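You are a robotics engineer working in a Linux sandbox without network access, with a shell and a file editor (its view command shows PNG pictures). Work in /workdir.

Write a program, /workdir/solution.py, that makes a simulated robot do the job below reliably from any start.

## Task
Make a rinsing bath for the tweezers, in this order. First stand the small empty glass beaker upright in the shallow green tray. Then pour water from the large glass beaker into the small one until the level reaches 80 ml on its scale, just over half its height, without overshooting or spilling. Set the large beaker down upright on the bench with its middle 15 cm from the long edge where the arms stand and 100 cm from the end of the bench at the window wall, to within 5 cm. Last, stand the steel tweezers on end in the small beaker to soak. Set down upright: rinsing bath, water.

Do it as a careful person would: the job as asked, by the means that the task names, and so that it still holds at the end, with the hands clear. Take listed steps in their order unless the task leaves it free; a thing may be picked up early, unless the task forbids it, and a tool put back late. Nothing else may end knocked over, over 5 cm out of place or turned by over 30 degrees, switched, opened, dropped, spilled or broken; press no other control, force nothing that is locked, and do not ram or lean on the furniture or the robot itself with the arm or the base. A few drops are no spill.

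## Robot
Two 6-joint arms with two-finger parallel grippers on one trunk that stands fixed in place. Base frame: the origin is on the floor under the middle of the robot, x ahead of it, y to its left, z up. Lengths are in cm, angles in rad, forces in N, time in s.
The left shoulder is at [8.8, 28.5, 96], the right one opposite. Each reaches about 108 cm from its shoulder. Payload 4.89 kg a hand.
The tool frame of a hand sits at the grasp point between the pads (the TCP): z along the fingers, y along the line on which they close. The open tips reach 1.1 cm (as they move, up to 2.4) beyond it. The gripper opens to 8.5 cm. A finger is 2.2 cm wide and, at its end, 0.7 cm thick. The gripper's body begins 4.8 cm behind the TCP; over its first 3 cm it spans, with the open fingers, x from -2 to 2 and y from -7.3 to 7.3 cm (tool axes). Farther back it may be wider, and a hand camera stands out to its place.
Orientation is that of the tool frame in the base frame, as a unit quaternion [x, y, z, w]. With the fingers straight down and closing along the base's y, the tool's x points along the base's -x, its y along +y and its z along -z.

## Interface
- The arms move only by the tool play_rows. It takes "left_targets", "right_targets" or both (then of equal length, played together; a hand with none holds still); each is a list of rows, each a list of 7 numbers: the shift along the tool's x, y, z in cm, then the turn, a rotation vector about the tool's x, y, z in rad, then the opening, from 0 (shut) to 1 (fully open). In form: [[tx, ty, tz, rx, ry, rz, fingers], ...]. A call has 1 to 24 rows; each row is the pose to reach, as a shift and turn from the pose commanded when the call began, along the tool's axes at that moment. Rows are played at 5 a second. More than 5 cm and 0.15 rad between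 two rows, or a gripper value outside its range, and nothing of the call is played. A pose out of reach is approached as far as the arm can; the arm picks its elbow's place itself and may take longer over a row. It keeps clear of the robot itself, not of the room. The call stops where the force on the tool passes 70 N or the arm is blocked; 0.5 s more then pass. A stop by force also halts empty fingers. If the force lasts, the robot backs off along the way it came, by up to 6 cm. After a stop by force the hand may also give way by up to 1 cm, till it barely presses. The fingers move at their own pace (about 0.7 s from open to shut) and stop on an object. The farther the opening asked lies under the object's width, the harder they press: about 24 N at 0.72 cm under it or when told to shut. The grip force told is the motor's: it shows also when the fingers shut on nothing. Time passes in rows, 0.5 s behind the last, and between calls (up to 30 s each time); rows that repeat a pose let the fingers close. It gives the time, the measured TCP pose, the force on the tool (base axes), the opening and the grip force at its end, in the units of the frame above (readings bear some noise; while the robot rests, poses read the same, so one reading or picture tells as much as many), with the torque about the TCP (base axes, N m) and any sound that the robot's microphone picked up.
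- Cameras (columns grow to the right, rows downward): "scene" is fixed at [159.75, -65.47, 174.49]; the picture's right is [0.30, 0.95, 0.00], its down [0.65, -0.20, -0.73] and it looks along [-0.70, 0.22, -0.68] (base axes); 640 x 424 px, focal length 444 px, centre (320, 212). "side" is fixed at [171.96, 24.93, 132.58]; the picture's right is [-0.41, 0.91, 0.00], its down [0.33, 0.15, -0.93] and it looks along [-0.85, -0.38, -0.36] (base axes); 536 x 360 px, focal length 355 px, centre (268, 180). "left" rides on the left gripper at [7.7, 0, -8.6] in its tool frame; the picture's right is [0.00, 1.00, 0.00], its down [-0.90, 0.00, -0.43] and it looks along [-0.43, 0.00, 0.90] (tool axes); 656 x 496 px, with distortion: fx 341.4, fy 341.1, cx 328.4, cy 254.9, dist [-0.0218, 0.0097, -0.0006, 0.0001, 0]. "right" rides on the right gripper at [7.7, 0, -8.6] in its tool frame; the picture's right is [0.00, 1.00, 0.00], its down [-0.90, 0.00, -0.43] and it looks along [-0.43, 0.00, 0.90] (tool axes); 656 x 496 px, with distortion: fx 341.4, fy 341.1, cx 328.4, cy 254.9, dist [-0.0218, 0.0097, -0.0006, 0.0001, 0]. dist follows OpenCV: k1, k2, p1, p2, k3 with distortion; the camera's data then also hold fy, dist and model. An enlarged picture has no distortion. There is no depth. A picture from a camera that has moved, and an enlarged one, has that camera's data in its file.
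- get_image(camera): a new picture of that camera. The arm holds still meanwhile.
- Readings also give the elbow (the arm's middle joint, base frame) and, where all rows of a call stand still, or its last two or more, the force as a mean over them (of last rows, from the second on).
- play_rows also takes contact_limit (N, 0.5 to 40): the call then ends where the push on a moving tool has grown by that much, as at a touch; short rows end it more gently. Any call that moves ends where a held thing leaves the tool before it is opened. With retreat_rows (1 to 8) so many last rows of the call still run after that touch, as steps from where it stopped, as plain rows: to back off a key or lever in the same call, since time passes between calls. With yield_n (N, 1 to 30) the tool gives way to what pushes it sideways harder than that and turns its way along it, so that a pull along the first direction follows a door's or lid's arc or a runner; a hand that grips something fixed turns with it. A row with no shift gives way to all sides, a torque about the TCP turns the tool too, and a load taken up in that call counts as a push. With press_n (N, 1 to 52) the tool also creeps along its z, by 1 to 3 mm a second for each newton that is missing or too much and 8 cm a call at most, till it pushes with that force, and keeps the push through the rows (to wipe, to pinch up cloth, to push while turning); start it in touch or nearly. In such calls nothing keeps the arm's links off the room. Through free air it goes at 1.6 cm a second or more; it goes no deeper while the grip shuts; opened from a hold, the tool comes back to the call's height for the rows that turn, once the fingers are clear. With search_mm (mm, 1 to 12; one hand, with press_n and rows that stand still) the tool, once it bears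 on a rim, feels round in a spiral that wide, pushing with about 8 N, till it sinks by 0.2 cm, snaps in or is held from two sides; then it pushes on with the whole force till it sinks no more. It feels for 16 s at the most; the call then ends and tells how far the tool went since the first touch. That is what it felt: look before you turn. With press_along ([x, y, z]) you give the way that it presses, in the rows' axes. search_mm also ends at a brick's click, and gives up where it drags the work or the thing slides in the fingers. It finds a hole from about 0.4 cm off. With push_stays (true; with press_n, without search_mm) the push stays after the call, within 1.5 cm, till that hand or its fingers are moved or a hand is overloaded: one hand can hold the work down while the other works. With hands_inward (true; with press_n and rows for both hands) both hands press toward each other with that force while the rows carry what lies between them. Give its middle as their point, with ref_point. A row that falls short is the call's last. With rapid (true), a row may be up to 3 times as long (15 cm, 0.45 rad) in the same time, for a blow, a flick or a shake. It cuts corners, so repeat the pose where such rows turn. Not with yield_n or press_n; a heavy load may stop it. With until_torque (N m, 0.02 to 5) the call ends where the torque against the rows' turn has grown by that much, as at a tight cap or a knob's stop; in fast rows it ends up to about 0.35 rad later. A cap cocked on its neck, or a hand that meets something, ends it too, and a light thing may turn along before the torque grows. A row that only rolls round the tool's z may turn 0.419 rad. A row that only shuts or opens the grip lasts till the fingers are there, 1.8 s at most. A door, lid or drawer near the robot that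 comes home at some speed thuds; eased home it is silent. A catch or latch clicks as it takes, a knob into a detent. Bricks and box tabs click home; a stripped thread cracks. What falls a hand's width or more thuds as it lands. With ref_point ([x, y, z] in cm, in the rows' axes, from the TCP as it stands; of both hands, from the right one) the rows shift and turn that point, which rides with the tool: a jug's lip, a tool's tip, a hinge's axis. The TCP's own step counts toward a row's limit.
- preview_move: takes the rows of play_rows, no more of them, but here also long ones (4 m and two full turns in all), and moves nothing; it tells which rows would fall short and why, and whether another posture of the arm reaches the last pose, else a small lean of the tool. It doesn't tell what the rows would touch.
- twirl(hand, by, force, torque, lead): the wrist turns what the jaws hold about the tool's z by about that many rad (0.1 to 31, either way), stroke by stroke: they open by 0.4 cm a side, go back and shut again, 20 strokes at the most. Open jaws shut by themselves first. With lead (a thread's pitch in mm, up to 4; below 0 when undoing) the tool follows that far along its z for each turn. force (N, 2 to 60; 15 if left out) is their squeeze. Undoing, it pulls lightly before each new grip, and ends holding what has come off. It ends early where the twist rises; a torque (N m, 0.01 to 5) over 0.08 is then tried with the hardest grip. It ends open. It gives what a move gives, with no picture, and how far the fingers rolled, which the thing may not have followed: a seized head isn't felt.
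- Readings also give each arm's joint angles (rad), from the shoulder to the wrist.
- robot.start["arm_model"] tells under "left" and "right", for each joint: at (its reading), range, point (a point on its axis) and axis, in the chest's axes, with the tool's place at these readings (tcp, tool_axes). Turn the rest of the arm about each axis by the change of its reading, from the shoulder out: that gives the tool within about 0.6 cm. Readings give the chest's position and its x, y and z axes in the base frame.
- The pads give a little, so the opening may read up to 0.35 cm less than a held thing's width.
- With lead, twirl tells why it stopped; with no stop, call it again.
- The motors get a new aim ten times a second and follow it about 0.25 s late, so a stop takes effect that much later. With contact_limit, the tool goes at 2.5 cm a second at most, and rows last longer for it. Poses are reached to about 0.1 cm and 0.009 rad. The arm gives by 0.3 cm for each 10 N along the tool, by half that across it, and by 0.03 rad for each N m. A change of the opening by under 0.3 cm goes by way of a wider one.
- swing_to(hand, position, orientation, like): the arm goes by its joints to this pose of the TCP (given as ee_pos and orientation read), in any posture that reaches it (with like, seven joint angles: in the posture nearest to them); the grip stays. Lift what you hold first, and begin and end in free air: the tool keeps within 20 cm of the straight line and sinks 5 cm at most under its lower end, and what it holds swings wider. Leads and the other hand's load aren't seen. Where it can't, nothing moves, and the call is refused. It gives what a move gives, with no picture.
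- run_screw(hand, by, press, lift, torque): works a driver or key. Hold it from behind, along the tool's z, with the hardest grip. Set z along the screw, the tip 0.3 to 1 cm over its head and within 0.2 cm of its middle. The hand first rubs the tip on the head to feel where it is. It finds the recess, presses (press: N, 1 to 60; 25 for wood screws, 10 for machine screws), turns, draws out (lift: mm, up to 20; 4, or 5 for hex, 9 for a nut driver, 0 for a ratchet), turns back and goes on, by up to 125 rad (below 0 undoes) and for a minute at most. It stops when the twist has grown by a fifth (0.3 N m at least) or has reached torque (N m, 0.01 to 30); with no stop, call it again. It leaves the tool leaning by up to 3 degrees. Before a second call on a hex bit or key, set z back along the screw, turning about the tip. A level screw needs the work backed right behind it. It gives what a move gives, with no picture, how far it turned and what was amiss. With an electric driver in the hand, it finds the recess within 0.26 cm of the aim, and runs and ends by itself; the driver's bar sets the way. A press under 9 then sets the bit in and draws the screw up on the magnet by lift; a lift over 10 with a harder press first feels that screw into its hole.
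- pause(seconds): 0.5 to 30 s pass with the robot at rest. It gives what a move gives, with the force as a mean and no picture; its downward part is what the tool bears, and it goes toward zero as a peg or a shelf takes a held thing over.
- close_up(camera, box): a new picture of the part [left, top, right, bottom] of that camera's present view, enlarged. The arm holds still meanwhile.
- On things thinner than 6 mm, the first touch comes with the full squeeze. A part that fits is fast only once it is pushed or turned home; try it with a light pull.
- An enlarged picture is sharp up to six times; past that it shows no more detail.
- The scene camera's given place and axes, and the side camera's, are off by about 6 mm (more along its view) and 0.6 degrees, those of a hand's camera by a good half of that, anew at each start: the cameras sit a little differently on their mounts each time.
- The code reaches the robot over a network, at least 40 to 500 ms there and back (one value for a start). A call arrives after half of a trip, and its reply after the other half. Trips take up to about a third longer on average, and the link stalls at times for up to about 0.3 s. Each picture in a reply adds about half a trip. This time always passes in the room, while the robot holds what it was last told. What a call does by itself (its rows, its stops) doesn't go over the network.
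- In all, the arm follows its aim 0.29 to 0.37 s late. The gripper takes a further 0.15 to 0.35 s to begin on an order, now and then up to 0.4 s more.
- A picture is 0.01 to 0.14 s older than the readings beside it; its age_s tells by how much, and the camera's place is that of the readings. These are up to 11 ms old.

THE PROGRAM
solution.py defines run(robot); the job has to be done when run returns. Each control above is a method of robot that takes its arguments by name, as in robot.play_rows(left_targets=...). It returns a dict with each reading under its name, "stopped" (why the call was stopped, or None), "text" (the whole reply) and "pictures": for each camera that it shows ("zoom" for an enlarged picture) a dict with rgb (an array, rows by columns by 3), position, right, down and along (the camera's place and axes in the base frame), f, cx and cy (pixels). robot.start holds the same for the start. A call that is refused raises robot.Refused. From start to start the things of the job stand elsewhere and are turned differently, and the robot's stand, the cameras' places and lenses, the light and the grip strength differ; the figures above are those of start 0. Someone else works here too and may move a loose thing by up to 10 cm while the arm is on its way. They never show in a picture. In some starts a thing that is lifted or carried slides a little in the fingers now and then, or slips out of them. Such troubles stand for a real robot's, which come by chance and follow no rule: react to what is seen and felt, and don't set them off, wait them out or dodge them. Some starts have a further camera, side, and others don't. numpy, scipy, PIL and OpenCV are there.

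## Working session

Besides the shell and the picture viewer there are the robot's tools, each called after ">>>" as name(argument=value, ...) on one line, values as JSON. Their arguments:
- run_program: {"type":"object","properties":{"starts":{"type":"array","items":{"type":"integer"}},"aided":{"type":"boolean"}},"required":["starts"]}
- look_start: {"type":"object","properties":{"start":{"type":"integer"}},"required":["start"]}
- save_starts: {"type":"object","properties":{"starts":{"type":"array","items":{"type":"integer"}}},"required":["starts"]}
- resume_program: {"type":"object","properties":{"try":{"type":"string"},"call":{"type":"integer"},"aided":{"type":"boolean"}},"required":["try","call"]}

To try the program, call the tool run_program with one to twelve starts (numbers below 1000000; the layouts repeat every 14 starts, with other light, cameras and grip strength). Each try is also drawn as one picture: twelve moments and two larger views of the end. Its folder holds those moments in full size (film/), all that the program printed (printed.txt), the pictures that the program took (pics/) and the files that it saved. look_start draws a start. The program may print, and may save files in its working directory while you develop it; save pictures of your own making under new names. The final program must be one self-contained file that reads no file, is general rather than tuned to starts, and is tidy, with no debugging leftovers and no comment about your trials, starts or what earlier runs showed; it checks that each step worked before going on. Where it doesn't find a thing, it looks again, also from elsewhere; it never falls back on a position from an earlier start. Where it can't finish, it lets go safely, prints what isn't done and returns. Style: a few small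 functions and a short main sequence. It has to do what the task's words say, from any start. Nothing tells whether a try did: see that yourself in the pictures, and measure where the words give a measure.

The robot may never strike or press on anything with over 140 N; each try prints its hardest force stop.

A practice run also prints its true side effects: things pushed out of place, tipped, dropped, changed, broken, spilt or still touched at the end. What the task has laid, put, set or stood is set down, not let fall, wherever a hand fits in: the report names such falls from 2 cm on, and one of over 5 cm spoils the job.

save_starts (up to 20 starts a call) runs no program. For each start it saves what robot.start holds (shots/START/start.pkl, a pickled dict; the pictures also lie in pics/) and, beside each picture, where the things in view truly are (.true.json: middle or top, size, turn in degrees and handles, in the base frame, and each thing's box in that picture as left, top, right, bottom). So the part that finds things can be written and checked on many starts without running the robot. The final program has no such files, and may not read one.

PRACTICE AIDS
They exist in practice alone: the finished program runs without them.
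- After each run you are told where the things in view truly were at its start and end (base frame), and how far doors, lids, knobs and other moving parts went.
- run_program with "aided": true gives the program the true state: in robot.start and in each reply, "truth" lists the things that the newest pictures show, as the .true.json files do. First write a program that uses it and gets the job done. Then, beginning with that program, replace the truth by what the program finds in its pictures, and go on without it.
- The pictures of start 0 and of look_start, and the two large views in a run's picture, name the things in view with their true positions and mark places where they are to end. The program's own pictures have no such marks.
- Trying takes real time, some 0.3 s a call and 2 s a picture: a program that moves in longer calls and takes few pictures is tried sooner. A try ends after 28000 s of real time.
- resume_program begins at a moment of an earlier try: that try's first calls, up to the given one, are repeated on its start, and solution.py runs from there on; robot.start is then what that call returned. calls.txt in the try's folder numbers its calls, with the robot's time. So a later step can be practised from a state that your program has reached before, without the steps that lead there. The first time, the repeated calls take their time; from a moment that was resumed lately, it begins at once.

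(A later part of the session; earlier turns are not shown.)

```bash
cd /workdir; sed -n 1,420p dev/main.py
```

```text
"""Makes a rinsing bath for the tweezers.

The left hand stands the small beaker in the tray, pours from the large one and sets that down.
The right hand watches the level and then stands the tweezers in the bath. All things are found
with the hand cameras; glass is found by laying its known outline over the edges in a picture.

Lengths are in cm. A pose is (x, y, z, yaw, tilt): at a positive tilt the fingers lean from
straight down toward the heading given by the yaw, with the camera beneath them.
"""
from collections import namedtuple
from contextlib import suppress
from types import SimpleNamespace

import cv2
import numpy as np
from scipy import ndimage, optimize
from scipy.spatial.distance import cdist
from scipy.spatial.transform import Rotation

rad = np.radians

# A beaker is gripped `depth` under its rim, with the hand at the tilt `lean`, and raised by `lift`.
Beaker = namedtuple('Beaker', 'name radius height spout depth lean lift')
# A thing in the hand: its origin (a beaker's rim, the tweezers' tips) in the tool frame,
# and the hand's tilt at which it stands upright.
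Hold = namedtuple('Hold', 'origin lean')

SMALL = Beaker('small beaker', 2.72, 6.95, 0.34, 2.6, 0.0, 14.15)
LARGE = Beaker('large beaker', 3.42, 9.5, 0.42, 3.2, rad(20), 3.5)
BENCH = 75.0
TRAY_FLOOR = BENCH + 0.4
TRAY_HALF, TRAY_HEIGHT = np.array([5.42, 4.42]), 2.6
BATH_RIM = TRAY_FLOOR + SMALL.height
BATH_BOTTOM = TRAY_FLOOR + 0.13
ML_PER_CM, ML_PER_DEGREE, LARGE_BORE = 20.8, 5.3, 3.27
LEVEL, SHORTFALL = 80.0, 2.2
GOAL = (15.0, 100.0)
TWEEZERS, PINCH = 11.8, 8.6
CAMERA, PAD_END, WRIST = np.array([(7.7, 0, -8.6), (0, 0, 2.4), (0, 0, -24.2)])
FREE_AIR, TRAVEL, HIGH = 90.5, 93.5, 98.0
ATTEMPTS = 12


class Setback(Exception):
    """A step did not go as it should."""


def expect(condition, trouble):
    if not condition:
        raise Setback(trouble)


# ---------------------------------------------------------------- geometry

def heading(angle):
    return np.stack([np.cos(angle), np.sin(angle)], -1)


def at_height(xy, z):
    return np.stack(np.broadcast_arrays(xy[..., 0], xy[..., 1], z), -1)


def circle(centre, radius, z, count=48):
    around = heading(np.linspace(0, 2 * np.pi, count, endpoint=False))
    return at_height(np.asarray(centre)[..., None, :] + radius * around, z)


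def cylinder(centre, radius, bottom, top):
    return circle(centre, radius, np.linspace(bottom, top, 10)[:, None], 24).reshape(-1, 3)


def grid(centre, half, step):
    ticks = [c + np.arange(-h, h + 1e-6, s) for c, h, s in np.broadcast(centre, half, step)]
    return np.stack(np.meshgrid(*ticks, indexing='ij'), -1)


def peak(places, scores):
    best = np.unravel_index(np.argmax(scores), scores.shape)
    return places[best].copy(), float(scores[best])


def search(score, place, *stages):
    """The best place and its score, on ever finer grids given as (half width, step)."""
    for half, step in stages:
        places = grid(place, half, step)
        place, value = peak(places, np.array([score(row) for row in places]))
    return place, value


def tool_axes(yaw, tilt):
    return Rotation.from_euler('ZY', [yaw, np.pi - tilt]).as_matrix()


def pose_for(point, yaw, tilt, offset):
    """The pose that brings a point of the tool frame, `offset`, to `point`."""
    return np.r_[point - tool_axes(yaw, tilt) @ offset, yaw, tilt]


def view_pose(target, yaw, slant, distance):
    ray = np.r_[np.sin(slant) * heading(yaw), -np.cos(slant)]
    return pose_for(target - distance * ray, yaw, slant - rad(25.5), CAMERA)


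def carry_pose(hold, point, yaw, tip=0.0, part=(0, 0, 0)):
    """The pose that brings a part of the held thing to `point`, tipped toward the heading."""
    return pose_for(point, yaw, hold.lean - tip, hold.origin + tool_axes(0, hold.lean).T @ part)


def above(pose, z=TRAVEL):
    return np.r_[pose[:2], z, pose[3:]]


def in_free_air(pose):
    return above(pose) if pose[2] < FREE_AIR else pose


def eased(count, stay=0):
    """Steps from 0 to 1 that start and stop softly, and then stay."""
    return (1 - np.cos(np.pi * np.minimum(np.arange(1, count + stay + 1) / count, 1))) / 2


def hand_balls(pose, gap):
    """The hand with its camera and wrist as a set of balls (x, y, z, radius)."""
    side = np.array([(0, gap / 2 + 0.3, 0.8, 0.9), (0, gap / 2 + 0.5, -1.3, 1.0),
                     (0, gap / 2 + 1.6, -3.6, 1.7), (0, gap / 4 + 2.7, -7.5, 2.5)])
    middle = [(0, 0, -8, 3.7), (0, 0, -13, 4.3), (0, 0, -18, 4.3), (8.2, 0, -9.6, 3), (*WRIST, 6)]
    balls = np.vstack([side, side * [1, -1, 1, 1], middle])
    return np.c_[pose[:3] + balls[:, :3] @ tool_axes(*pose[3:]).T, balls[:, 3]]


def clearance(balls, others):
    """The room between balls and other balls, or points."""
    return np.min(cdist(balls[:, :3], others[:, :3]) - balls[:, 3:] - others[:, 3:].sum(1))


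# ---------------------------------------------------------------- pictures

class View:
    """A hand camera's picture, with the camera's place corrected for its mount."""

    def __init__(self, picture, mount, gap=None):
        axes = np.column_stack([picture['right'], picture['down'], picture['along']])
        self.eye = picture['position'] + axes @ mount[:3]
        self.axes = axes @ Rotation.from_rotvec(mount[3:]).as_matrix()
        self.picture, self.rgb = picture, picture['rgb']
        self.gap, self.off_middle = gap, float(mount[0] / 12.5 + mount[4])
        self.focal = float(picture['f']), float(picture.get('fy', picture['f']))
        self.centre = float(picture['cx']), float(picture['cy'])
        self.distortion = np.asarray(picture.get('dist', np.zeros(5)), float)
        self.edges = {}

    def pixels(self, points):
        """Columns and rows of the points, and whether they are seen past the empty fingers."""
        local = (points - self.eye).astype('f4') @ self.axes.astype('f4')
        x, y = (local[..., i] / np.maximum(local[..., 2], 0.1) for i in (0, 1))
        r2 = np.minimum(x * x + y * y, 2)
        scale = 1 + r2 * (float(self.distortion[0]) + r2 * float(self.distortion[1]))
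        u, v = self.centre[0] + self.focal[0] * x * scale, self.centre[1] + self.focal[1] * y * scale
        seen = (u > 1) & (u < self.rgb.shape[1] - 2) & (v > 1) & (v < self.rgb.shape[0] - 2)
        if self.gap is not None:
            side = abs(x + self.off_middle)
            over, between = y < np.clip(0.8 * side - 0.25, 0.1, 0.38), side < 0.037 * self.gap - 0.025
            seen &= (over | between) & (y < 0.6)
        return u, v, seen

    def rays(self, pixels):
        lens = np.diag([*self.focal, 1.0])
        lens[:2, 2] = self.centre
        xy = cv2.undistortPoints(pixels[:, None], lens, self.distortion)[:, 0]
        rays = np.c_[xy, np.ones(len(xy))] @ self.axes.T
        return rays / np.linalg.norm(rays, axis=1, keepdims=True)

    def colours(self, points):
        u, v, seen = self.pixels(points)
        planes = [ndimage.map_coordinates(self.rgb[..., i], [v, u], 'f4', 1, 'nearest') for i in range(3)]
        return np.stack(planes, -1), seen

    def brightness(self, points):
        """How many times brighter than the bare bench the points look."""
        rgb, seen = self.colours(points)
        return rgb.max(-1) / np.median(self.rgb[::8, ::8].max(-1)), seen

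    def match(self, curves, blur=1.0):
        """For each point of the curves, how well an edge runs along there, from -1 to 1."""
        if blur not in self.edges:
            image = cv2.GaussianBlur(np.sqrt(self.rgb.astype('f4') + 8), (0, 0), 0.8)
            slope = cv2.Sobel(image, -1, 1, 0) + 1j * cv2.Sobel(image, -1, 0, 1)
            turn, power = (ndimage.gaussian_filter(a.sum(2), blur) for a in (slope ** 2, abs(slope) ** 2))
            self.edges[blur] = turn / (power + 4 * np.median(power) + 1e-6)
        u, v, seen = self.pixels(curves)
        along = np.gradient(u + 1j * v, axis=-1) ** 2
        edges = ndimage.map_coordinates(self.edges[blur], [v, u], order=1)
        return -(edges * along.conj()).real / (abs(along) + 1e-9) * seen


def calibrate(pictures):
    """The camera's shift and turn on its mount that make the rays to the same features meet."""
    sift = cv2.SIFT_create(2500, contrastThreshold=0.015, enable_precise_upscale=True)
    features = [sift.detectAndCompute(cv2.cvtColor(p['rgb'], cv2.COLOR_RGB2GRAY), None) for p in pictures]
    pairs = []
    for i, j in zip(*np.triu_indices(len(pictures), 1)):
        matches = cv2.BFMatcher().knnMatch(features[i][1], features[j][1], k=2)
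        spots = np.reshape([(features[i][0][m.queryIdx].pt, features[j][0][m.trainIdx].pt)
                            for m, n in matches if m.distance < 0.75 * n.distance], (-1, 2, 2))
        spots = spots[np.linalg.norm(spots[:, 0] - spots[:, 1], axis=1) > 4]
        if len(spots):
            pairs.append((i, j, spots))

    def misses(mount):
        views = [View(p, mount) for p in pictures]
        errors = [mount[:3] / 0.6, mount[3:] / 0.012]
        for i, j, spots in pairs:
            a, b, base = views[i].rays(spots[:, 0]), views[j].rays(spots[:, 1]), views[j].eye - views[i].eye
            size = np.hypot(*(np.linalg.norm(np.cross(base, ray), axis=1) for ray in (a, b)))
            errors.append(views[i].focal[0] * np.cross(a, b) @ base / (size + 1e-9))
        return np.concatenate(errors)

    mount = np.zeros(6)
    for scale in (3, 0.4):
        mount = optimize.least_squares(misses, mount, loss='cauchy', f_scale=scale,
                                       x_scale=[1] * 3 + [0.02] * 3).x
    return mount


# ---------------------------------------------------------------- the arms

class Arm:
    def __init__(self, robot, name):
        self.robot, self.name = robot, name
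        self.side = 1 if name == 'left' else -1
        self.home = np.array([52, 53.5 * self.side - 8.5, 110, 0, 0])
        self.opening, self.mount = 1.0, np.zeros(6)
        self.other = self.hold = self.source = None
        self.read(robot.start)
        self.first_picture = robot.start['pictures'][name]
        self.first_place = self.position, self.axes

    def read(self, reply):
        self.position = np.array(reply[self.name + '_ee_pos'], float)
        self.axes = Rotation.from_quat(reply[self.name + '_orientation']).as_matrix()
        self.gap = reply[self.name + '_finger_gap']
        yaw, tilt = np.arctan2(-self.axes[0, 1], self.axes[1, 1]), np.arctan2(*-self.axes[2, [0, 2]])
        self.pose = self.unwound(np.r_[self.position, yaw, tilt])
        return reply

    def bearing(self, pose):
        """The heading of the forearm with the hand at this pose."""
        x, y = pose[:2] + tool_axes(*pose[3:])[:2] @ WRIST - (6, 42 * self.side)
        return np.arctan2(y, x) + self.side * np.arcsin(13.3 / max(np.hypot(x, y), 14))

    def unwound(self, pose):
        """The same pose with its yaw within half a turn of the middle of the wrist's range."""
        middle = self.bearing(pose)
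        return np.r_[pose[:3], middle + (pose[3] - middle + np.pi) % (2 * np.pi) - np.pi, pose[4]]

    def balls(self, pose):
        """The hand and the two joints behind its wrist, with the hand at this pose."""
        hand = hand_balls(pose, self.gap)
        outward = np.r_[heading(self.bearing(pose) + self.side * np.pi / 2), 0, 0]
        link = np.r_[self.side * np.cross(outward[:3], tool_axes(*pose[3:])[:, 2]), 0]
        joint = hand[-1] + 10 * link / np.linalg.norm(link)
        return np.vstack([hand, joint, joint + 12.7 * outward])

    def keeps_clear(self, poses):
        """Whether the hand stays off the other one at all these poses."""
        other = self.other.balls(self.other.pose)
        now, *later = (clearance(self.balls(pose), other) for pose in (self.pose, *poses))
        return min(later) > min(now - 0.5, 2.0)

    def targets(self, poses):
        rows, turn = [], np.zeros(3)
        for pose in poses:
            short = Rotation.from_matrix(self.axes.T @ tool_axes(*pose[3:])).as_rotvec()
            long = short * (1 - 2 * np.pi / max(np.linalg.norm(short), 0.1))
            turn = min(short, long, key=lambda way: np.linalg.norm(way - turn))
            rows.append([*self.axes.T @ (pose[:3] - self.position), *turn, self.opening])
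        return {self.name + '_targets': np.array(rows).tolist()}

    def reaches(self, poses):
        """Whether the hand can go through these poses, with a little to spare round the last."""
        stops = [self.pose] + [self.unwound(pose) for pose in poses]
        coarse, fine = (np.vstack([np.linspace(a, b, count + 1)[1:] for a, b in zip(stops, stops[1:])])
                        for count in (22 // len(poses), 15))
        spare = np.r_[1.5 * heading(self.bearing(stops[-1])), 0, 0, 0] + (0, 0, 0, rad(3), 0)
        if not self.keeps_clear(fine):
            note('   blocked by the other hand')  #D
            return False
        try:
            reply = self.robot.preview_move(**self.targets([*coarse, stops[-1] + spare, stops[-1] - spare]))
        except self.robot.Refused:
            note('   preview refused')  #D
            return False
        return 'every row is in reach' in reply['text']

    def routes(self, pose):
        """Stops in the free air on the way to the pose: straight, bowed outward, or fingers down."""
        start, end = in_free_air(self.pose), in_free_air(self.unwound(pose))
        steep = [np.r_[stop[:3] + (5, 0, 3), stop[3], min(start[4], end[4], key=abs)] for stop in (start, end)]
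        return [[start, end], [start, (start + end) / 2 + (14, 0, 4, 0, 0), end], [start, *steep, end]]

    def play(self, poses, **options):
        """Plays the poses; tells whether a touch, where one was felt for, ended them early."""
        expect(self.keeps_clear(poses), f'the {self.other.name} hand is in the way')
        note('   near', self.name, _near) if (_near := min(clearance(self.balls(p), self.other.balls(self.other.pose)) for p in poses)) < 5 else 0  #D
        for first in range(0, len(poses), 24):
            reply = self.read(self.robot.play_rows(**self.targets(poses[first:first + 24]), **options))
            if self.hold and self.gap < 8.5 * self.opening + 0.12:
                self.hold = None
                raise Setback(f'the load has slipped out of the {self.name} hand')
            if reply['stopped']:
                expect('contact_limit' in options, f"the {self.name} arm stopped: {reply['stopped']}")
                return True
            miss = (self.pose - self.unwound(poses[first:first + 24][-1])) * (1, 1, 1, 0, 20)
            expect(np.linalg.norm(miss) < 1.5, f'the {self.name} hand fell short of its aim')
        return False

    def go(self, pose, pace=1.0):
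        """Moves straight to the pose, easing in and out."""
        way = self.unwound(pose) - self.pose
        count = int(3 + max(np.linalg.norm(way[:3]) / 5, np.linalg.norm(way[3:]) / 0.16) / pace)
        self.play(self.pose + eased(count, 2)[:, None] * way, rapid=True)

    def travel(self, pose, pace=1.0):
        """Goes to the pose by way of the free air over the things on the bench."""
        routes = self.routes(pose)
        for stop in *next((route for route in routes if self.reaches(route)), routes[0]), self.unwound(pose):
            if np.linalg.norm((stop - self.pose) * (1, 1, 1, 20, 20)) > 0.4:
                self.go(stop, pace if min(stop[2], self.pose[2]) > FREE_AIR - 0.3 else 0.45)

    def feel_to(self, pose, step=0.5, force=4.0):
        """Moves slowly toward the pose; tells whether it touched something on the way."""
        way = self.unwound(pose) - self.pose
        count = int(np.linalg.norm(way[:3]) / step) + 2
        return self.play(self.pose + np.linspace(0, 1, count)[1:, None] * way, contact_limit=force)

    def grip(self, gap):
        self.opening = min(gap / 8.5, 1.0)
        self.play([self.pose] * 2)

    def lower(self, pose):
        """Lowers the held thing till it stands, at about that pose."""
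        self.travel(above(pose), 0.5)
        return self.feel_to(above(pose, pose[2] + 1.2)) or self.feel_to(above(pose, pose[2] - 1.5), 0.2)

    def release(self, by=1.8):
        self.hold = None
        self.grip(self.gap + by)

    def park(self):
        self.travel(self.home)
        if self.opening < 1:
            self.grip(8.5)

    def back_off(self):
        """Puts what the hand holds back where it came from, and gets out of the way."""
        if self.hold:
            place = carry_pose(self.hold, *self.source)
            with suppress(Setback):
                self.lower(place)
            arrived = np.linalg.norm(self.position - place[:3]) < 4
            expect(arrived or not self.hold, 'the load cannot be put back')
        if self.pose[2] < FREE_AIR:
            self.release()
        self.park()

    def look(self, points=None, past_fingers=True):
        """A new view; given points, an enlarged one that takes them in."""
        gap = self.gap if past_fingers else None
        if points is None:
            return View(self.robot.get_image(camera=self.name)['pictures'][self.name], self.mount, gap)
        position, axes = self.first_place
        whole = View(self.first_picture, self.mount)
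        u, v, _ = whole.pixels((points - self.position) @ self.axes @ axes.T + position)
        size = np.array(whole.rgb.shape[1::-1])
        half = np.minimum(size, size * max(np.ptp(u) / size[0], np.ptp(v) / size[1], 0.25)) / 2
        middle = np.clip([(u.min() + u.max()) / 2, (v.min() + v.max()) / 2], half, size - half)
        box = [int(c) for c in (*(middle - half), *(middle + half))]
        return View(self.robot.close_up(camera=self.name, box=box)['pictures']['zoom'], self.mount, gap)

    def choose(self, options, clutter=None, gap=8.5):
        """The index of the first option (a list of poses) in reach among those with most room."""
        hands = [np.vstack([hand_balls(pose, gap) for pose in poses]) for poses in options]
        room = [1.5 if clutter is None else min(1.5, clearance(balls, clutter)) for balls in hands]
        note('room', np.round(room, 1))  #D
        for i in np.argsort(-np.round(room, 1), kind='stable'):
            if room[i] > -1 and any(self.reaches(route + options[i]) for route in self.routes(options[i][0])):
                note('chose', i)  #D
                return i
        raise Setback(f'the {self.name} hand finds no free way to its work')

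    def go_to_view(self, target, yaws, slant, distance):
        """Points the camera at the target from the first of these sides that is in reach."""
        poses = [view_pose(target, yaw, slant, distance) for yaw in yaws]
        self.travel(poses[self.choose([[pose] for pose in poses])])


# ---------------------------------------------------------------- finding things

class Bench:
    """The bench's front corner at the window wall, and the directions of its edges."""

    def __init__(self, views):
        self.corner, self.inward, self.along = max(
            (self.front_edge(views, angle) for angle in rad(np.arange(-6, 6.1, 0.5))), key=lambda e: e[0])[1:]
        ticks = np.arange(-110, 0, 0.25)[::-1]
        strip = at_height(self.place(np.arange(1, 6, 0.5), ticks[:, None]), BENCH)
        light = np.min([np.where(seen, rgb.mean(-1), np.inf).min(1)
                        for rgb, seen in (view.colours(strip) for view in views)], 0)
        seen = np.isfinite(light)
        expect(seen.sum() > 120, "the bench's edge is not in sight")
        dark = light < 1.8 * np.median(light[seen][:100])
        last = np.argmax(np.cumsum(seen * (2 * dark - 1)))
        expect(seen[last:last + 12].all(), "the bench's end is not in sight")
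        self.corner = self.place(0, ticks[last] - 0.5)

    @staticmethod
    def front_edge(views, angle):
        """The strongest step from the light floor to the dark top at this angle."""
        inward, along, ticks = heading(angle), heading(angle - np.pi / 2), np.arange(22, 80, 0.25)
        points = at_height(ticks[:, None, None] * inward + np.arange(-70, 70.0)[:, None] * along, BENCH)
```

```bash
cd /workdir; sed -n 420,740p dev/main.py
```

```text
        points = at_height(ticks[:, None, None] * inward + np.arange(-70, 70.0)[:, None] * along, BENCH)
        light = np.hstack([np.where(seen, np.log(rgb.mean(-1) + 5), np.nan)
                           for rgb, seen in (view.colours(points) for view in views)])
        steps = np.nansum(np.clip(light[:-4] - light[4:], -0.4, 0.4), 1)
        offset, strength = peak(ticks[2:-2], ndimage.uniform_filter1d(steps, 3))
        return strength, offset * inward, inward, along

    def place(self, from_edge, from_end):
        outer = np.multiply.outer
        return self.corner + outer(from_edge, self.inward) + outer(from_end, self.along)


def beaker_match(view, kind, xy, floor, blur):
    rim, foot = circle(xy, kind.radius, floor + kind.height), circle(xy, kind.radius - 0.08, floor)
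    return 0.75 * view.match(rim, blur).mean(-1) + 0.25 * view.match(foot, blur).mean(-1)


def find_beaker(scan, kind, apart_from=None):
    """The place where the views best show a beaker's rim and foot round see-through glass."""
    def score(xy):
        total = count = 0
        for view in scan.views:
            light, seen = view.brightness(circle(xy, kind.radius, BENCH + kind.height, 16))
            total += beaker_match(view, kind, xy, BENCH, 1.0) - 0.4 * (seen * (light > 2.2)).mean(-1)
            count += seen.mean(-1)
        free = 1 if apart_from is None else np.linalg.norm(xy - apart_from, axis=-1) > 6
        return free * total / np.maximum(count, 1.3)

    xy, value = search(score, scan.centre, (scan.half, 0.3), (0.3, 0.1))
    _g = grid(scan.centre, scan.half, 0.3)  #D
    note('find', kind.name, xy, value, 'next', score(_g)[np.linalg.norm(_g - xy, axis=-1) > 6].max())  #D
    expect(value > 0.28, f'the {kind.name} is not in sight')
    return xy


def measure_beaker(view, kind, xy, floor):
    """The exact place of a beaker that a close view should show at about xy."""
    found, value = search(lambda p: beaker_match(view, kind, p, floor, 3.0), xy, (1.0, 0.05))
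    note('measure', kind.name, found, found - xy, value)  #D
    expect(value > 0.45, f'the {kind.name} is not where it was seen')
    return found


def find_spout(view, kind, xy):
    angles, span = rad(np.arange(0, 360, 2.0)), rad(np.linspace(-20, 20, 21))
    bulge = kind.spout * np.exp(-abs(span / rad(13)) ** 1.5)
    out, back = (view.match(at_height(xy + (kind.radius + r[:, None]) * heading(angles[:, None] + span),
                                      BENCH + kind.height), 2.0).mean(-1)
                 for r in (bulge, 1.12 * kind.spout - bulge))
    angle, value = peak(angles, out - back)
    note('spout', np.degrees(angle), value, (out - back)[np.cos(angles - angle) < 0.87].max())  #D
    return angle, value


def find_tray(views, centre, half):
    """The middle of the tray: of all green things, the one that best shows its rim."""
    xy = grid(centre, half, 0.5)
    shown = [view.colours(at_height(xy, BENCH + 1)) for view in views]
    green = sum(seen * np.clip((rgb[..., 1] - rgb[..., ::2].max(-1)) / (rgb[..., 1] + 15), 0, 0.45)
                for rgb, seen in shown) / np.maximum(sum(seen for _, seen in shown), 1)
    green = ndimage.gaussian_filter(green, 6, mode='constant')
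    spots = xy[(green > 0.08) & (green == ndimage.maximum_filter(green, 21))]
    expect(len(spots), 'nothing green is in sight')
    side = 1 + 1j * np.linspace(-0.8, 0.8, 10)
    sides = np.array([side * 1j ** k for k in range(4)])
    sides = sides.real * TRAY_HALF[0] + 1j * sides.imag * TRAY_HALF[1]

    def score(places):
        x, y, angle = (places[..., i, None, None] for i in range(3))
        rim = x + 1j * y + sides * np.exp(1j * angle)
        rim = at_height(np.stack([rim.real, rim.imag], -1), BENCH + TRAY_HEIGHT)
        count = sum(view.pixels(rim)[2].mean((-1, -2)) for view in views)
        return sum(view.match(rim).mean((-1, -2)) for view in views) / np.maximum(count, 1)

    stages = ([3, 3, 1.6], [0.25, 0.25, 0.08]), ([0.3, 0.3, 0.08], [0.06, 0.06, 0.016])
    place, value = max((search(score, [*spot, 0], *stages) for spot in spots), key=lambda fit: fit[1])
    note('tray', place, value, np.linalg.norm(spots - place[:2], axis=1).min())  #D
    expect(value > 0.72, 'the tray is not in sight')
    return place[:2]


def tweezers_width(z, edgewise):
    """Half their width at z from the tips: seen on a leg's face, or edgewise with both legs."""
    return np.interp(z, [0, 3, 6, 10], [0.47, 0.41, 0.3, 0.05] if edgewise else [0.04, 0.26, 0.38, 0.38])


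def tweezers_filters(angle, edgewise, step):
    """For each third of the lying tweezers, a filter for bright steel with bare bench round it."""
    xy = grid([0, 0], 7.6, step)
    along, across = xy @ heading(angle), abs(xy @ heading(angle + np.pi / 2))
    off, past = across - tweezers_width(along + TWEEZERS / 2, edgewise), abs(along) - TWEEZERS / 2
    off = off if edgewise else np.maximum(off + 0.12, 0)
    steel = np.exp(-(off / 0.16) ** 2) * (past < 0)
    around = (past < 1.3) & (off < 1.1) & ((off > (0.4 if edgewise else 0.22)) | (past > 0.2))
    beyond = around & (off < 0.3) & (past > 0.2)
    parts = [(steel * third, around * third) for third in (along < -2, abs(along) < 2, along > 2)]
    return [on / on.sum() - 0.8 * by / by.sum() - 0.2 * beyond / beyond.sum() for on, by in parts]


def find_ridges(views, xy, step):
    """A map of the bench that shows narrow bright things, from 0 to 1."""
    ridges = count = 0
    for view in views:
        rgb, seen = view.colours(at_height(xy, BENCH + 0.6))
        light = rgb.min(-1)
        ground = ndimage.grey_opening(light, int(1.3 / step))
        contrast = np.maximum(0.72 * (ndimage.maximum_filter(light, int(0.8 / step)) - ground), ground + 10)
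        ridges += seen * np.clip((light - ground) / contrast, 0, 1)
        count += seen
    return ndimage.grey_dilation((ridges / np.maximum(count, 1)).astype('f4'), round(0.15 / step))


def find_tweezers(views, centre, half, step, angles, ways=(True, False)):
    """The middle of the lying tweezers, the heading from tips to joint, and whether they lie edgewise."""
    xy = grid(centre, half, step)
    ridges = find_ridges(views, xy, step)

    def fit(angle, edgewise):
        thirds = np.dstack([cv2.filter2D(ridges, -1, kernel.astype('f4'), borderType=cv2.BORDER_CONSTANT)
                            for kernel in tweezers_filters(angle, edgewise, step)])
        best, mean = peak(np.dstack([xy, thirds]), thirds.mean(-1))
        return (mean + best[2:].min()) / 2, best[:2], angle, edgewise

    fits = [fit(angle, edgewise) for angle in angles for edgewise in ways]
    value, middle, angle, edgewise = max(fits, key=lambda found: found[0])
    note('tweezers', middle, np.degrees(angle), value, edgewise)  #D
    expect(value > 0.44, 'the tweezers are not in sight')
    return middle, angle, edgewise


def find_clutter(scan, bench):
    """Points in the room over the bench that none of the views shows to be empty."""
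    xy = grid(scan.centre, scan.half + 6, 1.0)
    points = at_height(xy[..., None, :], BENCH + np.arange(1.5, 10))
    light, seen = (np.array(a) for a in zip(*(view.brightness(points) for view in scan.views)))
    on_bench = (xy - bench.corner) @ bench.inward > 2
    filled = (~seen | (light > 1.6)).all(0) & seen.any(0) & on_bench[..., None]
    return points[ndimage.binary_opening(np.cumprod(filled, -1), np.ones((2, 2, 1)))]


def apart(points, xy, distance):
    return points[np.linalg.norm(points[:, :2] - xy, axis=1) > distance]


def beaker_outline(kind):
    """Rim, foot and sides of a held beaker as its own hand's camera sees them."""
    t = np.linspace(-1, 1, 24)
    rim = [at_height(kind.radius * heading(t * np.pi / 2 + turn), 0) for turn in (0, np.pi)]
    foot = at_height(kind.radius * heading(np.pi + 1.1 * t), -kind.height)
    sides = [at_height(1.02 * kind.radius * heading(angle), -kind.height * (0.65 + 0.3 * t))
             for angle in rad([-110, 110])]
    return np.array([*rim, foot, *sides])


def tweezers_outline(start, end, edgewise):
    """The two long edges of the upright tweezers, between these distances from their tips."""
    z = np.linspace(start, end, 40)
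    half = tweezers_width(z, edgewise) + 0.06 * edgewise
    return np.array([np.c_[side * half, 0 * z, z] for side in (-1, 1)])


def moved(points, shifts):
    """The points tipped about the y axis and shifted, once for each (x, y, z, tip)."""
    x, y, z, tip = (shifts[(..., i) + (None,) * (points.ndim - 1)] for i in range(4))
    ahead, up = points[..., 0], points[..., 2]
    return np.stack([x + np.cos(tip) * ahead + np.sin(tip) * up, y + points[..., 1],
                     z - np.sin(tip) * ahead + np.cos(tip) * up], -1)


def fit_hold(arm, hold, view, outline, play):
    """How a thing sits in the fingers, where it may have turned and slid by up to `play`."""
    upright = tool_axes(0, hold.lean)
    origin = upright @ hold.origin

    def score(shifts):
        curves = arm.position + moved(origin + outline, shifts) @ (upright @ arm.axes.T)
        return view.match(curves, 2.0).mean((-1, -2))

    unmoved = search(score, np.zeros(4), ([0.3, 0.3, 0.3, 0.02], [0.1, 0.1, 0.1, 0.02]))[1]
    shift, value = search(lambda shifts: score(shifts) - abs(shifts) @ (0, 0, 0.02, 0.4),
                          [0, 0, -play / 3, 0], ([1.2, 0.15, play * 2 / 3, 0.3], [0.15, 0.15, 0.15, 0.02]),
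                          ([0.15, 0.15, 0.15, 0.02], [0.05, 0.05, 0.05, 0.005]))
    note('hold', arm.name, shift[:3], np.degrees(shift[3]), value, 'unmoved', unmoved, 'SLID' * (value > unmoved + 0.06), 'gap', arm.gap)  #D
    if value < unmoved + 0.06:
        return hold, unmoved
    return Hold(moved(origin, shift) @ upright, hold.lean + shift[3]), value


def surface_edges(view, xy, radius, heights):
    """How well the near and the far edge of a water surface show at each of these heights."""
    rings = circle(xy, radius, heights[:, None], 72)
    facing = (rings[0, :, :2] - xy) @ (view.eye[:2] - xy) / radius / np.linalg.norm(view.eye[:2] - xy)
    match = view.match(rings, 2.0)
    return match[:, facing > 0.35].mean(1), match[:, facing < -0.35].mean(1)


def find_level(view, xy, least):
    """The ml in the bath, by the surface's near edge; the far one, which shows lower, backs it up."""
    levels = np.arange(5, 120, 0.5)
    near, far = surface_edges(view, xy, SMALL.radius, BATH_BOTTOM + levels / ML_PER_CM)
    return peak(levels, (levels > least) * (near + ndimage.maximum_filter1d(far, 21, origin=10)) / 2)


def water_kept(tip):
    """The ml that stay in the large beaker when it is tipped that far."""
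    x = np.linspace(-LARGE_BORE, LARGE_BORE, 201)
    depth = np.maximum(LARGE.height - 0.15 - np.multiply.outer(np.tan(tip), LARGE_BORE - x), 0)
    return (2 * np.sqrt(np.maximum(LARGE_BORE ** 2 - x * x, 0)) * depth).sum(-1) * (x[1] - x[0])


def tip_to_keep(water):
    tips = rad(np.arange(85, 20, -0.5))
    return np.interp(water, water_kept(tips), tips)


# ---------------------------------------------------------------- parts of the steps

def scan_bench(arm, bench, attempt):
    """Looks over the arm's part of the bench from two sides; at later attempts from other places."""
    shift, turn = [(0, 0), (0, 0), (0, 35), (-14, -20), (-26, 20), (14, -35)][attempt % 6]
    centre = bench.place(16, 92 - 26 * arm.side + shift)
    scan = SimpleNamespace(views=[], centre=centre, half=np.array([21.0, 30.0]))
    for yaw in arm.side * rad([15, -65]) + rad(turn):
        arm.go_to_view(at_height(centre, BENCH), yaw + rad([0, 25, -25, 50, -50]), rad(15), 42)
        scan.views.append(arm.look())
    return scan


def look_down_at(arm, kind, xy, floor):
    """A close view into a beaker, and the beaker's exact place."""
    rim = floor + kind.height
    arm.go_to_view(at_height(xy, rim), [arm.pose[3], *rad([-30, 60, -110, 110])], rad(8), 21)
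    view = arm.look(cylinder(xy, kind.radius + 2, floor, rim))
    return view, measure_beaker(view, kind, xy, floor)


def find_bath(arm, xy):
    """Finds the tray anew, near where it was, and the small beaker in its middle."""
    arm.go_to_view(at_height(xy, BENCH), rad([-30, 0, -60]), rad(15), 42)
    return look_down_at(arm, SMALL, find_tray([arm.look()], xy, 16), TRAY_FLOOR)[1]


def clutter_with_bath(scan, job):
    """The clutter in a scan, with the tray and its beaker, whose glass a scan would miss."""
    return np.vstack([apart(find_clutter(scan, job.bench), job.bath, 8),
                      cylinder(job.bath, SMALL.radius, BENCH, BATH_RIM),
                      cylinder(job.bath, 6.5, BENCH, BENCH + TRAY_HEIGHT)])


def large_beaker_points(xy):
    return cylinder(xy, LARGE.radius, BENCH, BENCH + LARGE.height)


def plan_grasp(arm, kind, xy, clutter):
    """Looks at a beaker; gives its place, and a hold and a pose that grip it across its spout."""
    view, xy = look_down_at(arm, kind, xy, BENCH)
    spout, distinct = find_spout(view, kind, xy)
    expect(kind is SMALL or distinct > 0.35, "the large beaker's spout is not clear to see")
    hold = Hold(tool_axes(0, kind.lean).T @ (0, 0, kind.depth), kind.lean)
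    turns = [0, 6, -6, 12, -12] if kind is LARGE else [0, 180, 25, -25, 155, -155, 50, -50, 130, -130]
    grasps = [carry_pose(hold, at_height(xy, BENCH + kind.height), yaw) for yaw in spout + rad(turns)]
    return xy, hold, grasps[arm.choose([[pose] for pose in grasps], apart(clutter, xy, kind.radius + 2))]


def take_beaker(arm, kind, xy, clutter):
    """Grips a beaker and lifts it; gives the view from just before the grip."""
    xy, hold, grasp = plan_grasp(arm, kind, xy, clutter)
    rim = BENCH + kind.height
    arm.opening = 1.0
    arm.travel(above(grasp))
    expect(not arm.feel_to(above(grasp, rim + 2.8)), f'the hand met something over the {kind.name}')
    view = arm.look(cylinder(xy, kind.radius + 1, BENCH, rim))
    grasp[:2] = (xy + measure_beaker(view, kind, xy, BENCH)) / 2
    expect(not arm.feel_to(grasp), f'the hand met something beside the {kind.name}')
    arm.go(grasp)
    view = arm.look(past_fingers=False)
    seen, value = fit_hold(arm, hold, view, beaker_outline(kind), 0.9)
    expect(value > 0.55 and np.linalg.norm(seen.origin - hold.origin) < 0.8,
           f'the {kind.name} is not between the fingers')
    arm.grip(2 * kind.radius - 1.0)
    expect(abs(arm.gap - 2.05 * kind.radius) < 0.5, f'the fingers missed the {kind.name}')
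    arm.hold, arm.source = hold, (at_height(grasp, rim), grasp[3])
    arm.go(above(grasp, grasp[2] + kind.lift), 0.3)
    check_grip(arm, kind)
    return view


def follow_slide(arm, kind):
    hold, value = fit_hold(arm, arm.hold, arm.look(past_fingers=False), beaker_outline(kind), 4.5)
    expect(value > 0.5, f'the {kind.name} is not seen in the hand')
    arm.hold = hold


def check_grip(arm, kind):
    """Follows a slide of the beaker in the fingers, and makes sure that the grip is still good."""
    follow_slide(arm, kind)
    ahead, _, depth = tool_axes(0, arm.hold.lean) @ arm.hold.origin
    expect(depth > kind.depth - 1.3 and abs(ahead) < 0.9 and abs(arm.hold.lean - kind.lean) < rad(10),
           f'the {kind.name} has slid in the fingers')


def carry_over(arm, kind, xy, floor, clutter):
    """Carries the beaker over a place, turned so that the hand has room to set it down there."""
    yaws = arm.pose[3] + rad([0, -30, 30, -60, 60, -90, 90, -120, -150])
    poses = [carry_pose(arm.hold, at_height(xy, floor + kind.height), yaw) for yaw in yaws]
    arm.travel(above(poses[arm.choose([[pose] for pose in poses], clutter)]), 0.5)


def carry_low(arm, pose, clutter):
    """Carries the full beaker to the pose; where the way is free, it stays just off the bench."""
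    low = above(arm.unwound(pose), arm.pose[2])
    balls = np.vstack([[*hand_balls(stop, arm.gap), (*stop[:3] - (0, 0, 4.3), 4.2)]
                       for stop in np.linspace(arm.pose, low, 20)])
    note('carry low', clearance(balls, apart(clutter, arm.pose[:2], 5.5)))  #D
    if clearance(balls, apart(clutter, arm.pose[:2], 5.5)) > 1.2 and arm.reaches([low]):
        arm.go(low, 0.5)
    else:
        arm.travel(pose, 0.5)


def stand_beaker(arm, kind, xy, floor):
```

```bash
cd /workdir; sed -n 740,1045p dev/main.py
```

```text
def stand_beaker(arm, kind, xy, floor):
    """Lowers the beaker, and lets go once it is felt and seen to stand on that floor."""
    rim, yaw = at_height(xy, floor + kind.height), arm.pose[3]
    follow_slide(arm, kind)
    touched = arm.lower(carry_pose(arm.hold, rim, yaw))
    follow_slide(arm, kind)
    short = arm.pose[2] - carry_pose(arm.hold, rim, yaw)[2]
    note('set down', touched, short)  #D
    expect(touched and short < 0.75, f'the {kind.name} does not stand squarely')
    arm.release()


def pour_pose(hold, bath, yaw, tip):
    """As the beaker tips, its lip comes down near the bath's middle; its wall stays off the rim."""
    steep = max(tip, rad(48))
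    z = BATH_RIM + (0.4 + 2.5 * np.cos(steep)) / np.sin(steep) + np.interp(tip, [0, rad(48)], [11, 0])
    return carry_pose(hold, at_height(bath - 0.35 * heading(yaw), z), yaw, tip, (3.9, 0, 0))


def tip_beaker(arm, bath, yaw, tip, rows, stay=0):
    start = arm.hold.lean - arm.pose[4]
    arm.play([pour_pose(arm.hold, bath, yaw, t) for t in start + eased(rows, stay) * (tip - start)])


def measure_water(view, xy):
    """The ml in the large beaker."""
    heights = np.arange(1.5, 7.5, 0.02)
    height, value = peak(heights, np.mean(surface_edges(view, xy, LARGE_BORE, BENCH + heights), 0))
    note('water', height, value)  #D
    expect(value > 0.45, "the large beaker's water is not clear to see")
    return np.pi * LARGE_BORE ** 2 * (height - 0.1)


def look_at_bath(arm, bath):
    """A close view of the bath from the side, and where its rim shows in it."""
    view = arm.look(cylinder(bath, SMALL.radius + 2, TRAY_FLOOR - 0.5, BATH_RIM + 2))
    xy, value = search(lambda p: view.match(circle(p, SMALL.radius, BATH_RIM, 60), 3.0).mean(-1),
                       bath, (0.9, 0.05))
    note('bath', xy - bath, value)  #D
    expect(value > 0.3, 'the small beaker is not where it was stood')
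    return view, xy


def read_level(arm, bath, least):
    """The level in ml, once the water is so calm that two readings in a row agree."""
    last = np.inf
    for _ in range(6):
        level, value = find_level(*look_at_bath(arm, bath), least)
        note('level', level, value)  #D
        if abs(level - last) < 1.6 and value > 0.35:
            return (level + last) / 2
        last = level
        arm.robot.pause(seconds=1.0)
    raise Setback('the level is not clear to see')


def fill_bath(left, right, bath, yaw, water, level):
    """Pours briskly, so that nothing runs down the glass, and reads the level after each portion."""
    tip_beaker(left, bath, yaw, tip_to_keep(water) - rad(7), 22)
    aim = LEVEL - 14 if level < LEVEL - 25 else LEVEL - 8
    tip, lean = tip_to_keep(water - (aim - level)), LARGE.lean
    for _ in range(8):
        check_grip(left, LARGE)
        look_at_bath(right, bath)
        # Where the beaker has slid toward upright, the next reading tells how much to make up for.
        tip, lean = tip - max(lean - left.hold.lean, 0), left.hold.lean
        tip_beaker(left, bath, yaw, tip, *((18, 10) if aim - level > 30 else (8, 16)))
        tip = lean - left.pose[4]
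        tip_beaker(left, bath, yaw, tip - rad(10), 5, 10)
        level = read_level(right, bath, level - 4)
        note('portion', np.degrees(tip), aim, level, water)  #D
        if level > LEVEL - SHORTFALL:
            return level
        aim = LEVEL - 1.3 if level > LEVEL - 26 else LEVEL - 12
        tip += rad(max(aim - level, 1.5) / ML_PER_DEGREE)
    raise Setback('the level does not rise')


def pinch_place(middle, angle, yaw):
    """Where and how the lying tweezers are held, in the terms of carry_pose."""
    point = at_height(middle + (PINCH - TWEEZERS / 2) * heading(angle), BENCH + 0.4)
    return point, yaw, np.pi / 2, (0, 0, PINCH)


def pencil_hold(lean):
    """A hold near the tweezers' joint, with the pads' lower corner just past their middle line."""
    return Hold(PAD_END + tool_axes(0, lean).T @ (1.1 * abs(np.cos(lean)) - 0.2, 0, -PINCH), lean)


def lift_pose(arm, pose, scan):
    """High over the pose and well away from the bench's edge, with the wrist turned as before."""
    high = np.r_[max(pose[0], scan.centre[0] - 2), pose[1], HIGH, pose[3:]]
    return high + (0, 0, 0, arm.bearing(high) - arm.bearing(pose), 0)


def plan_pinch(arm, scan, middle, angle, edgewise, clutter):
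    """A hold and its yaw. Flat tweezers stand highest at the pads' corner that is nearer the tips."""
    leans = rad([60, 70, 80, 90, 100] if edgewise else [95, 102])
    grips = [(pencil_hold(lean), angle + turn) for turn in rad([0, 9, -9, 16, -16]) for lean in leans]
    grips.append((pencil_hold(rad(55)), angle))
    poses = [carry_pose(hold, *pinch_place(middle, angle, yaw)) for hold, yaw in grips]
    return grips[arm.choose([[pose, lift_pose(arm, pose, scan), pose] for pose in poses],
                            apart(clutter, middle + 2 * heading(angle), 3.5), 2.1)]


def take_tweezers(arm, scan, clutter):
    """Picks the tweezers up; gives their outline as it shows from beside the hand."""
    angles = rad(np.arange(0, 360, 4.0))
    middle, angle, edgewise = find_tweezers(scan.views, scan.centre, scan.half + 4, 0.15, angles)
    hold, yaw = plan_pinch(arm, scan, middle, angle, edgewise, clutter)
    arm.opening = 0.25
    arm.travel(above(carry_pose(hold, *pinch_place(middle, angle, yaw)), FREE_AIR + 0.5))
    for height in (3.5, 1.0):
        view, angles = arm.look(circle(middle, 8, BENCH)), angle + rad(np.r_[-6:7, 174:187])
        middle, angle, _ = find_tweezers([view], middle, 9, 0.05, angles, [edgewise])
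        expect(np.cos(angle - yaw) > 0, 'the tweezers lie the other way round')
        pose = carry_pose(hold, *pinch_place(middle, angle, yaw))
        expect(not arm.feel_to(above(pose, pose[2] + height)), 'the hand met something over the tweezers')
    arm.feel_to(above(pose, pose[2] - 0.8), 0.12, 3.0)
    note('touch', arm.pose[2] - pose[2], 'turn', np.degrees(yaw - angle))  #D
    expect(arm.pose[2] < pose[2] + 0.35, 'a finger came down on something')
    arm.go(above(pose, arm.pose[2] + 0.08))
    arm.grip(0.0)
    note('pinch', arm.gap)  #D
    expect(arm.gap > 0.15, 'the fingers missed the tweezers')
    arm.hold, arm.source = hold, pinch_place(middle, angle, yaw)
    arm.go(lift_pose(arm, pose, scan), 0.4)
    return tweezers_outline(0.3, PINCH - 1.0, not edgewise)


def dip_pose(hold, bath, yaw, part):
    """The tips go from over the bath's middle (0) to its bottom (1) as the tweezers lean over."""
    way = [0, 0, -1.5, -1.5], [BATH_RIM + 2.5, BATH_RIM, BATH_BOTTOM, BATH_BOTTOM - 1.5], [14, 14, 24, 24]
    ahead, z, tip = (np.interp(part, [0, 0.3, 1, 1.2], values) for values in way)
    return carry_pose(hold, at_height(bath + ahead * heading(yaw), z), yaw, rad(tip))


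def dip_tweezers(left, right, bath, yaw, outline):
    """With the left hand watching, lowers the tweezers till they touch the bottom, and lets go."""
    start, region = dip_pose(right.hold, bath, yaw, 0), cylinder(bath, 5, TRAY_FLOOR, BATH_RIM + 13)
    right.go(start, 0.5)
    hold, value = fit_hold(right, right.hold, left.look(region), outline, 1.35)
    expect(value > 0.2, 'the tweezers are not seen in the hand')
    right.hold = hold
    right.go(dip_pose(hold, bath, yaw, 0))
    way_down = [dip_pose(hold, bath, yaw, part) for part in np.r_[0:0.8:0.05, 0.8:1.2:0.017]]
    right.play(way_down, contact_limit=2.0)
    note('dip', right.pose[2] - dip_pose(hold, bath, yaw, 1)[2])  #D
    if right.pose[2] > dip_pose(hold, bath, yaw, 1)[2] + 2.1:
        right.go(start, 0.3)
        raise Setback("the tweezers did not reach the bath's bottom")
    right.release(1.0)
    right.go(start, 0.3)
    expect(tweezers_in_bath(left.look(region), bath, yaw), 'the tweezers are not seen in the bath')


def tweezers_in_bath(view, bath, yaw):
    """Whether the view shows the tweezers leaning on the bath's rim, about toward the heading."""
    leans = grid([-2, 0, 0, rad(34)], [0.6, 0.9, 0, rad(10)], [0.1, 0.3, 1, 0.02])
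    outlines = np.array([moved(tweezers_outline(7.5, TWEEZERS, way), leans) for way in (True, False)])
    turns = Rotation.from_rotvec(np.outer(yaw + rad(np.arange(-45, 46, 9)), (0, 0, 1))).as_matrix()
    foot = at_height(bath, BATH_BOTTOM)
    values = [view.match(foot + outlines @ turn.T, 2.0).mean((-1, -2)).max() for turn in turns]
    note('in bath', np.round(values, 2))  #D
    return max(values) > 0.4


# ---------------------------------------------------------------- the steps

def survey(left, right, job, attempt):
    """Finds the bench, and from the same pictures how the hand cameras sit on their mounts."""
    views = {left: [], right: []}
    for arm in views:
        arm.go_to_view(np.array([47, 38 * arm.side, BENCH]), rad([0, 20, -20]), rad(5 + 3 * attempt), 55)
        views[arm].append(arm.look())
    edge = Bench.front_edge(views[left] + views[right], 0)[1][0]
    left.go_to_view(np.array([edge + 14, 50, BENCH]), rad([0, -20, 20]), rad(20), 55)
    views[left].append(left.look())
    bench = Bench(views[left] + views[right])
    views[right] += scan_bench(right, bench, attempt).views
    right.park()
    views[left] += scan_bench(left, bench, attempt).views
    for arm in views:
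        arm.mount = calibrate([arm.first_picture] + [view.picture for view in views[arm]])
        note('mount', arm.mount)  #D
    job.bench = Bench([View(view.picture, arm.mount, arm.gap) for arm in views for view in views[arm]])
    note('bench', job.bench.corner, job.bench.inward)  #D


def stand_small_beaker(left, right, job, attempt):
    scan = scan_bench(left, job.bench, attempt)
    large = find_beaker(scan, LARGE)
    small, tray = find_beaker(scan, SMALL, large), find_tray(scan.views, scan.centre, scan.half)
    clutter = np.vstack([find_clutter(scan, job.bench), large_beaker_points(large)])
    take_beaker(left, SMALL, small, clutter)
    carry_over(left, SMALL, tray, TRAY_FLOOR, apart(clutter, tray, 8))
    tray = find_tray([left.look()], tray, 16)
    stand_beaker(left, SMALL, tray, TRAY_FLOOR)
    job.bath = find_bath(left, tray)


def pour_water(left, right, job, attempt):
    job.bath = bath = find_bath(left, job.bath) if attempt else job.bath
    scan = scan_bench(left, job.bench, attempt)
    job.clutter = clutter_with_bath(scan, job)
    view = take_beaker(left, LARGE, find_beaker(scan, LARGE, bath), job.clutter)
    water = measure_water(view, left.source[0][:2])
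    job.water = job.water or water
    aside = at_height(bath + (4, 20), TRAVEL + LARGE.depth)
    carry_low(left, carry_pose(left.hold, aside, rad(90)), job.clutter)
    sides = np.roll(rad([15, 0, -15, 30, -30]), -(attempt // 2))
    right.go_to_view(at_height(bath, BATH_RIM - 2.5), sides, rad(63), 26)
    yaws, tips = rad([90, 75, 105, 60, 45]), rad([0, 48, 80])
    yaw = yaws[left.choose([[pour_pose(left.hold, bath, yaw, tip) for tip in tips] for yaw in yaws])]
    level = read_level(right, bath, 10) if job.water - water > 20 else max(job.water - water, 0)
    left.travel(pour_pose(left.hold, bath, yaw, 0), 0.5)
    try:
        look_at_bath(right, bath)
        check_grip(left, LARGE)
        if level < LEVEL - SHORTFALL:
            level = fill_bath(left, right, bath, yaw, water, level)
    finally:
        if left.hold:
            tip_beaker(left, bath, yaw, 0, 20)
            left.travel(carry_pose(left.hold, aside, yaw), 0.5)
    read_level(right, bath, 50)  #D
    print(f'The level stands at {level:.0f} ml.')


def set_large_beaker_down(left, right, job, attempt):
    right.park()
    if not left.hold:
        scan = scan_bench(left, job.bench, attempt)
        take_beaker(left, LARGE, find_beaker(scan, LARGE, job.bath), job.clutter)
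    goal = job.bench.place(*GOAL) + (attempt > 1) * 3 * heading(attempt * np.pi / 2)
    from_bath = np.linalg.norm(goal - job.bath)
    goal += (goal - job.bath) / from_bath * np.clip(11.5 - from_bath, 0, 4)
    carry_over(left, LARGE, goal, BENCH, job.clutter)
    stand_beaker(left, LARGE, goal, BENCH)
    left.go(above(left.pose), 0.4)
    view = left.look(cylinder(goal, 5, BENCH, BENCH + LARGE.height))
    job.large = measure_beaker(view, LARGE, goal, BENCH)


def soak_tweezers(left, right, job, attempt):
    if attempt:
        job.bath = find_bath(left, job.bath)
    left.park()
    bath, scan = job.bath, scan_bench(right, job.bench, attempt)
    clutter = np.vstack([clutter_with_bath(scan, job), large_beaker_points(job.large)])
    outline = take_tweezers(right, scan, clutter)
    yaws = np.roll(rad([45, 30, 60, 15, 0, -15, 75, 90, -30, 110, 130]), -attempt)
    dips = [[dip_pose(right.hold, bath, yaw, part) for part in (0, 1)] for yaw in yaws]
    best = right.choose([[above(dip[0], HIGH), *dip] for dip in dips], apart(clutter, bath, 3), 2.0)
    yaw = yaws[best]
    right.travel(above(dips[best][0], HIGH), 0.6)
    left.go_to_view(at_height(bath, BATH_RIM + 3), yaw + rad([-90, -110, -70, -130, 90, 110]), rad(63), 30)
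    look_at_bath(left, bath)
    dip_tweezers(left, right, bath, yaw, outline)


STEPS = [('find the bench', survey),
         ('stand the small beaker in the tray', stand_small_beaker),
         ('pour water up to 80 ml', pour_water),
         ('set the large beaker down in its place', set_large_beaker_down),
         ('stand the tweezers in the bath', soak_tweezers)]


def withdraw(robot, arms):
    """Empties and parks both hands; one that finds the other in its way gets a second turn."""
    for arm in 2 * arms:
        try:
            arm.back_off()
        except (Setback, robot.Refused) as trouble:
            print(f'Backing off: {trouble}.')


def carry_out(robot, arms, job, words, step):
    """Tries a step, backing off after each setback; tells whether it got done."""
    for attempt in range(ATTEMPTS):
        try:
            step(*arms, job, attempt)
            return True
        except (Setback, robot.Refused) as trouble:
            print(f'Trying to {words}: {trouble}.')
            note('SETBACK', trouble)  #D
        withdraw(robot, arms)
        if any(arm.hold for arm in arms):
            break
    return False


def run(robot):
    left, right = arms = Arm(robot, 'left'), Arm(robot, 'right')
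    left.other, right.other = right, left
    job = SimpleNamespace(water=None)
    for number, (words, step) in enumerate(STEPS):
        if not carry_out(robot, arms, job, words, step):
            print('Not done:', '; '.join(words for words, _ in STEPS[number:]) + '.')
            return
    withdraw(robot, arms)
    print('The rinsing bath is made.')
```

```bash
cd /workdir; ls runs | tail -14; grep -n -B12 -A6 "SETBACK" runs/032_start146/debug.txt | cut -c1-260 | tail -50; cat dev/mkresume.py
```

```text
030_start9
031_start0
031_start1
031_start2
032_start144
032_start145
032_start146
032_start147
032_start148
032_start149
032_start150
032_start151
032_start152
032_start153
122-173  267.0 tweezers [ 38.5  -52.15] 29.0 0.7 True
123-175  273.4 tweezers [ 38.45 -52.2 ] 29.0 0.71 True
124-177  279.9    stopped stopped in row 13 (right hand): the force on the tool changed by as much as was asked; the
125-177  279.9 touch -0.17 turn -1.0
126-179  283.7 pinch 0.35
127-180  287.6 room [1.5 1.5 1.5 1.5 1.5 1.5 1.5 1.5 1.5 1.5 1.5]
128-181  287.6 chose 0
129-183  292.7 room [1.5 1.5 1.5 1.5 1.5 1.5]
130-184  292.7 chose 0
131-187  297.1 bath [ 0.2  -0.05] 0.65
132-189  299.5 hold right [-0.15  0.3  -0.25] 0.0 0.59 unmoved 0.59  gap 0.35
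133-191  303.8    text right hand out of reach, approached as far as the arm can: row 5 (row 5: the arm would meet the robot's body; short by 0.5 cm and 0.0 rad)
134:191  303.8 SETBACK the right hand fell short of its aim
135-198  323.9    stopped stopped in row 10 (right hand): the force on the tool changed by as much as was asked; the
136-205  333.4 room [1.5 1.5 1.5]
137-206  333.4 chose 0
138-209  338.5 tray [ 37.64 -14.45   0.32] 0.96 1.56
139-209  338.5 room [1.5 1.5 1.5 1.5 1.5]
140-210  338.5 chose 0
"""mkresume.py run:call ... -> solution.py that resumes in the tweezers step"""
import sys,pickle,re,numpy as np,os
states={}
for a in sys.argv[1:]:
    run,n=a.split(':'); n=int(n); L=open(f'/workdir/runs/{run}/debug.txt').read().split('\n'); P=pickle.load(open(f'/workdir/runs/{run}/pics.pkl','rb'))
    def last(pat): return [[float(x) for x in re.findall(r'-?\d+\.?\d*',l.split(pat)[1])] for l in L if pat in l and ' T ' not in l and int(l.split()[0])<=n][-1]
    t=[float(l.split()[1]) for l in L if l.strip() and l.split()[0].isdigit() and int(l.split()[0])<=n][-1]
    states[t]=dict(mounts={k:v['mount'].tolist() for k,v in P[-1]['arms'].items()},bench=last(' bench '),bath=last('measure small beaker')[:2],large=last('measure large beaker')[:2])
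src=open('/workdir/dev/main.py').read()+'''
_STATES=%r
def run(robot):
    st=_STATES[min(_STATES,key=lambda t:abs(t-robot.start['time']))]
    robot.start=dict(robot.start); robot.start['pictures']={k:robot.get_image(camera=k)['pictures'][k] for k in ('left','right')}
    left, right = arms = Arm(robot, 'left'), Arm(robot, 'right')
    left.other, right.other = right, left
    for a in arms: a.mount=np.array(st['mounts'][a.name]); a.opening=min(a.gap/8.5,1)
    b=Bench.__new__(Bench); b.corner=np.array(st['bench'][:2]); b.inward=np.array(st['bench'][2:]); b.along=np.array([b.inward[1],-b.inward[0]])
    job=SimpleNamespace(bench=b,bath=np.array(st['bath']),large=np.array(st['large']))
    withdraw(robot,arms)
    print(carry_out(robot,arms,job,*STEPS[-1]))
    withdraw(robot,arms)
'''%states+open('/workdir/dev/harness.py').read()
open('/workdir/solution.py','w').write(src); print(states)
```

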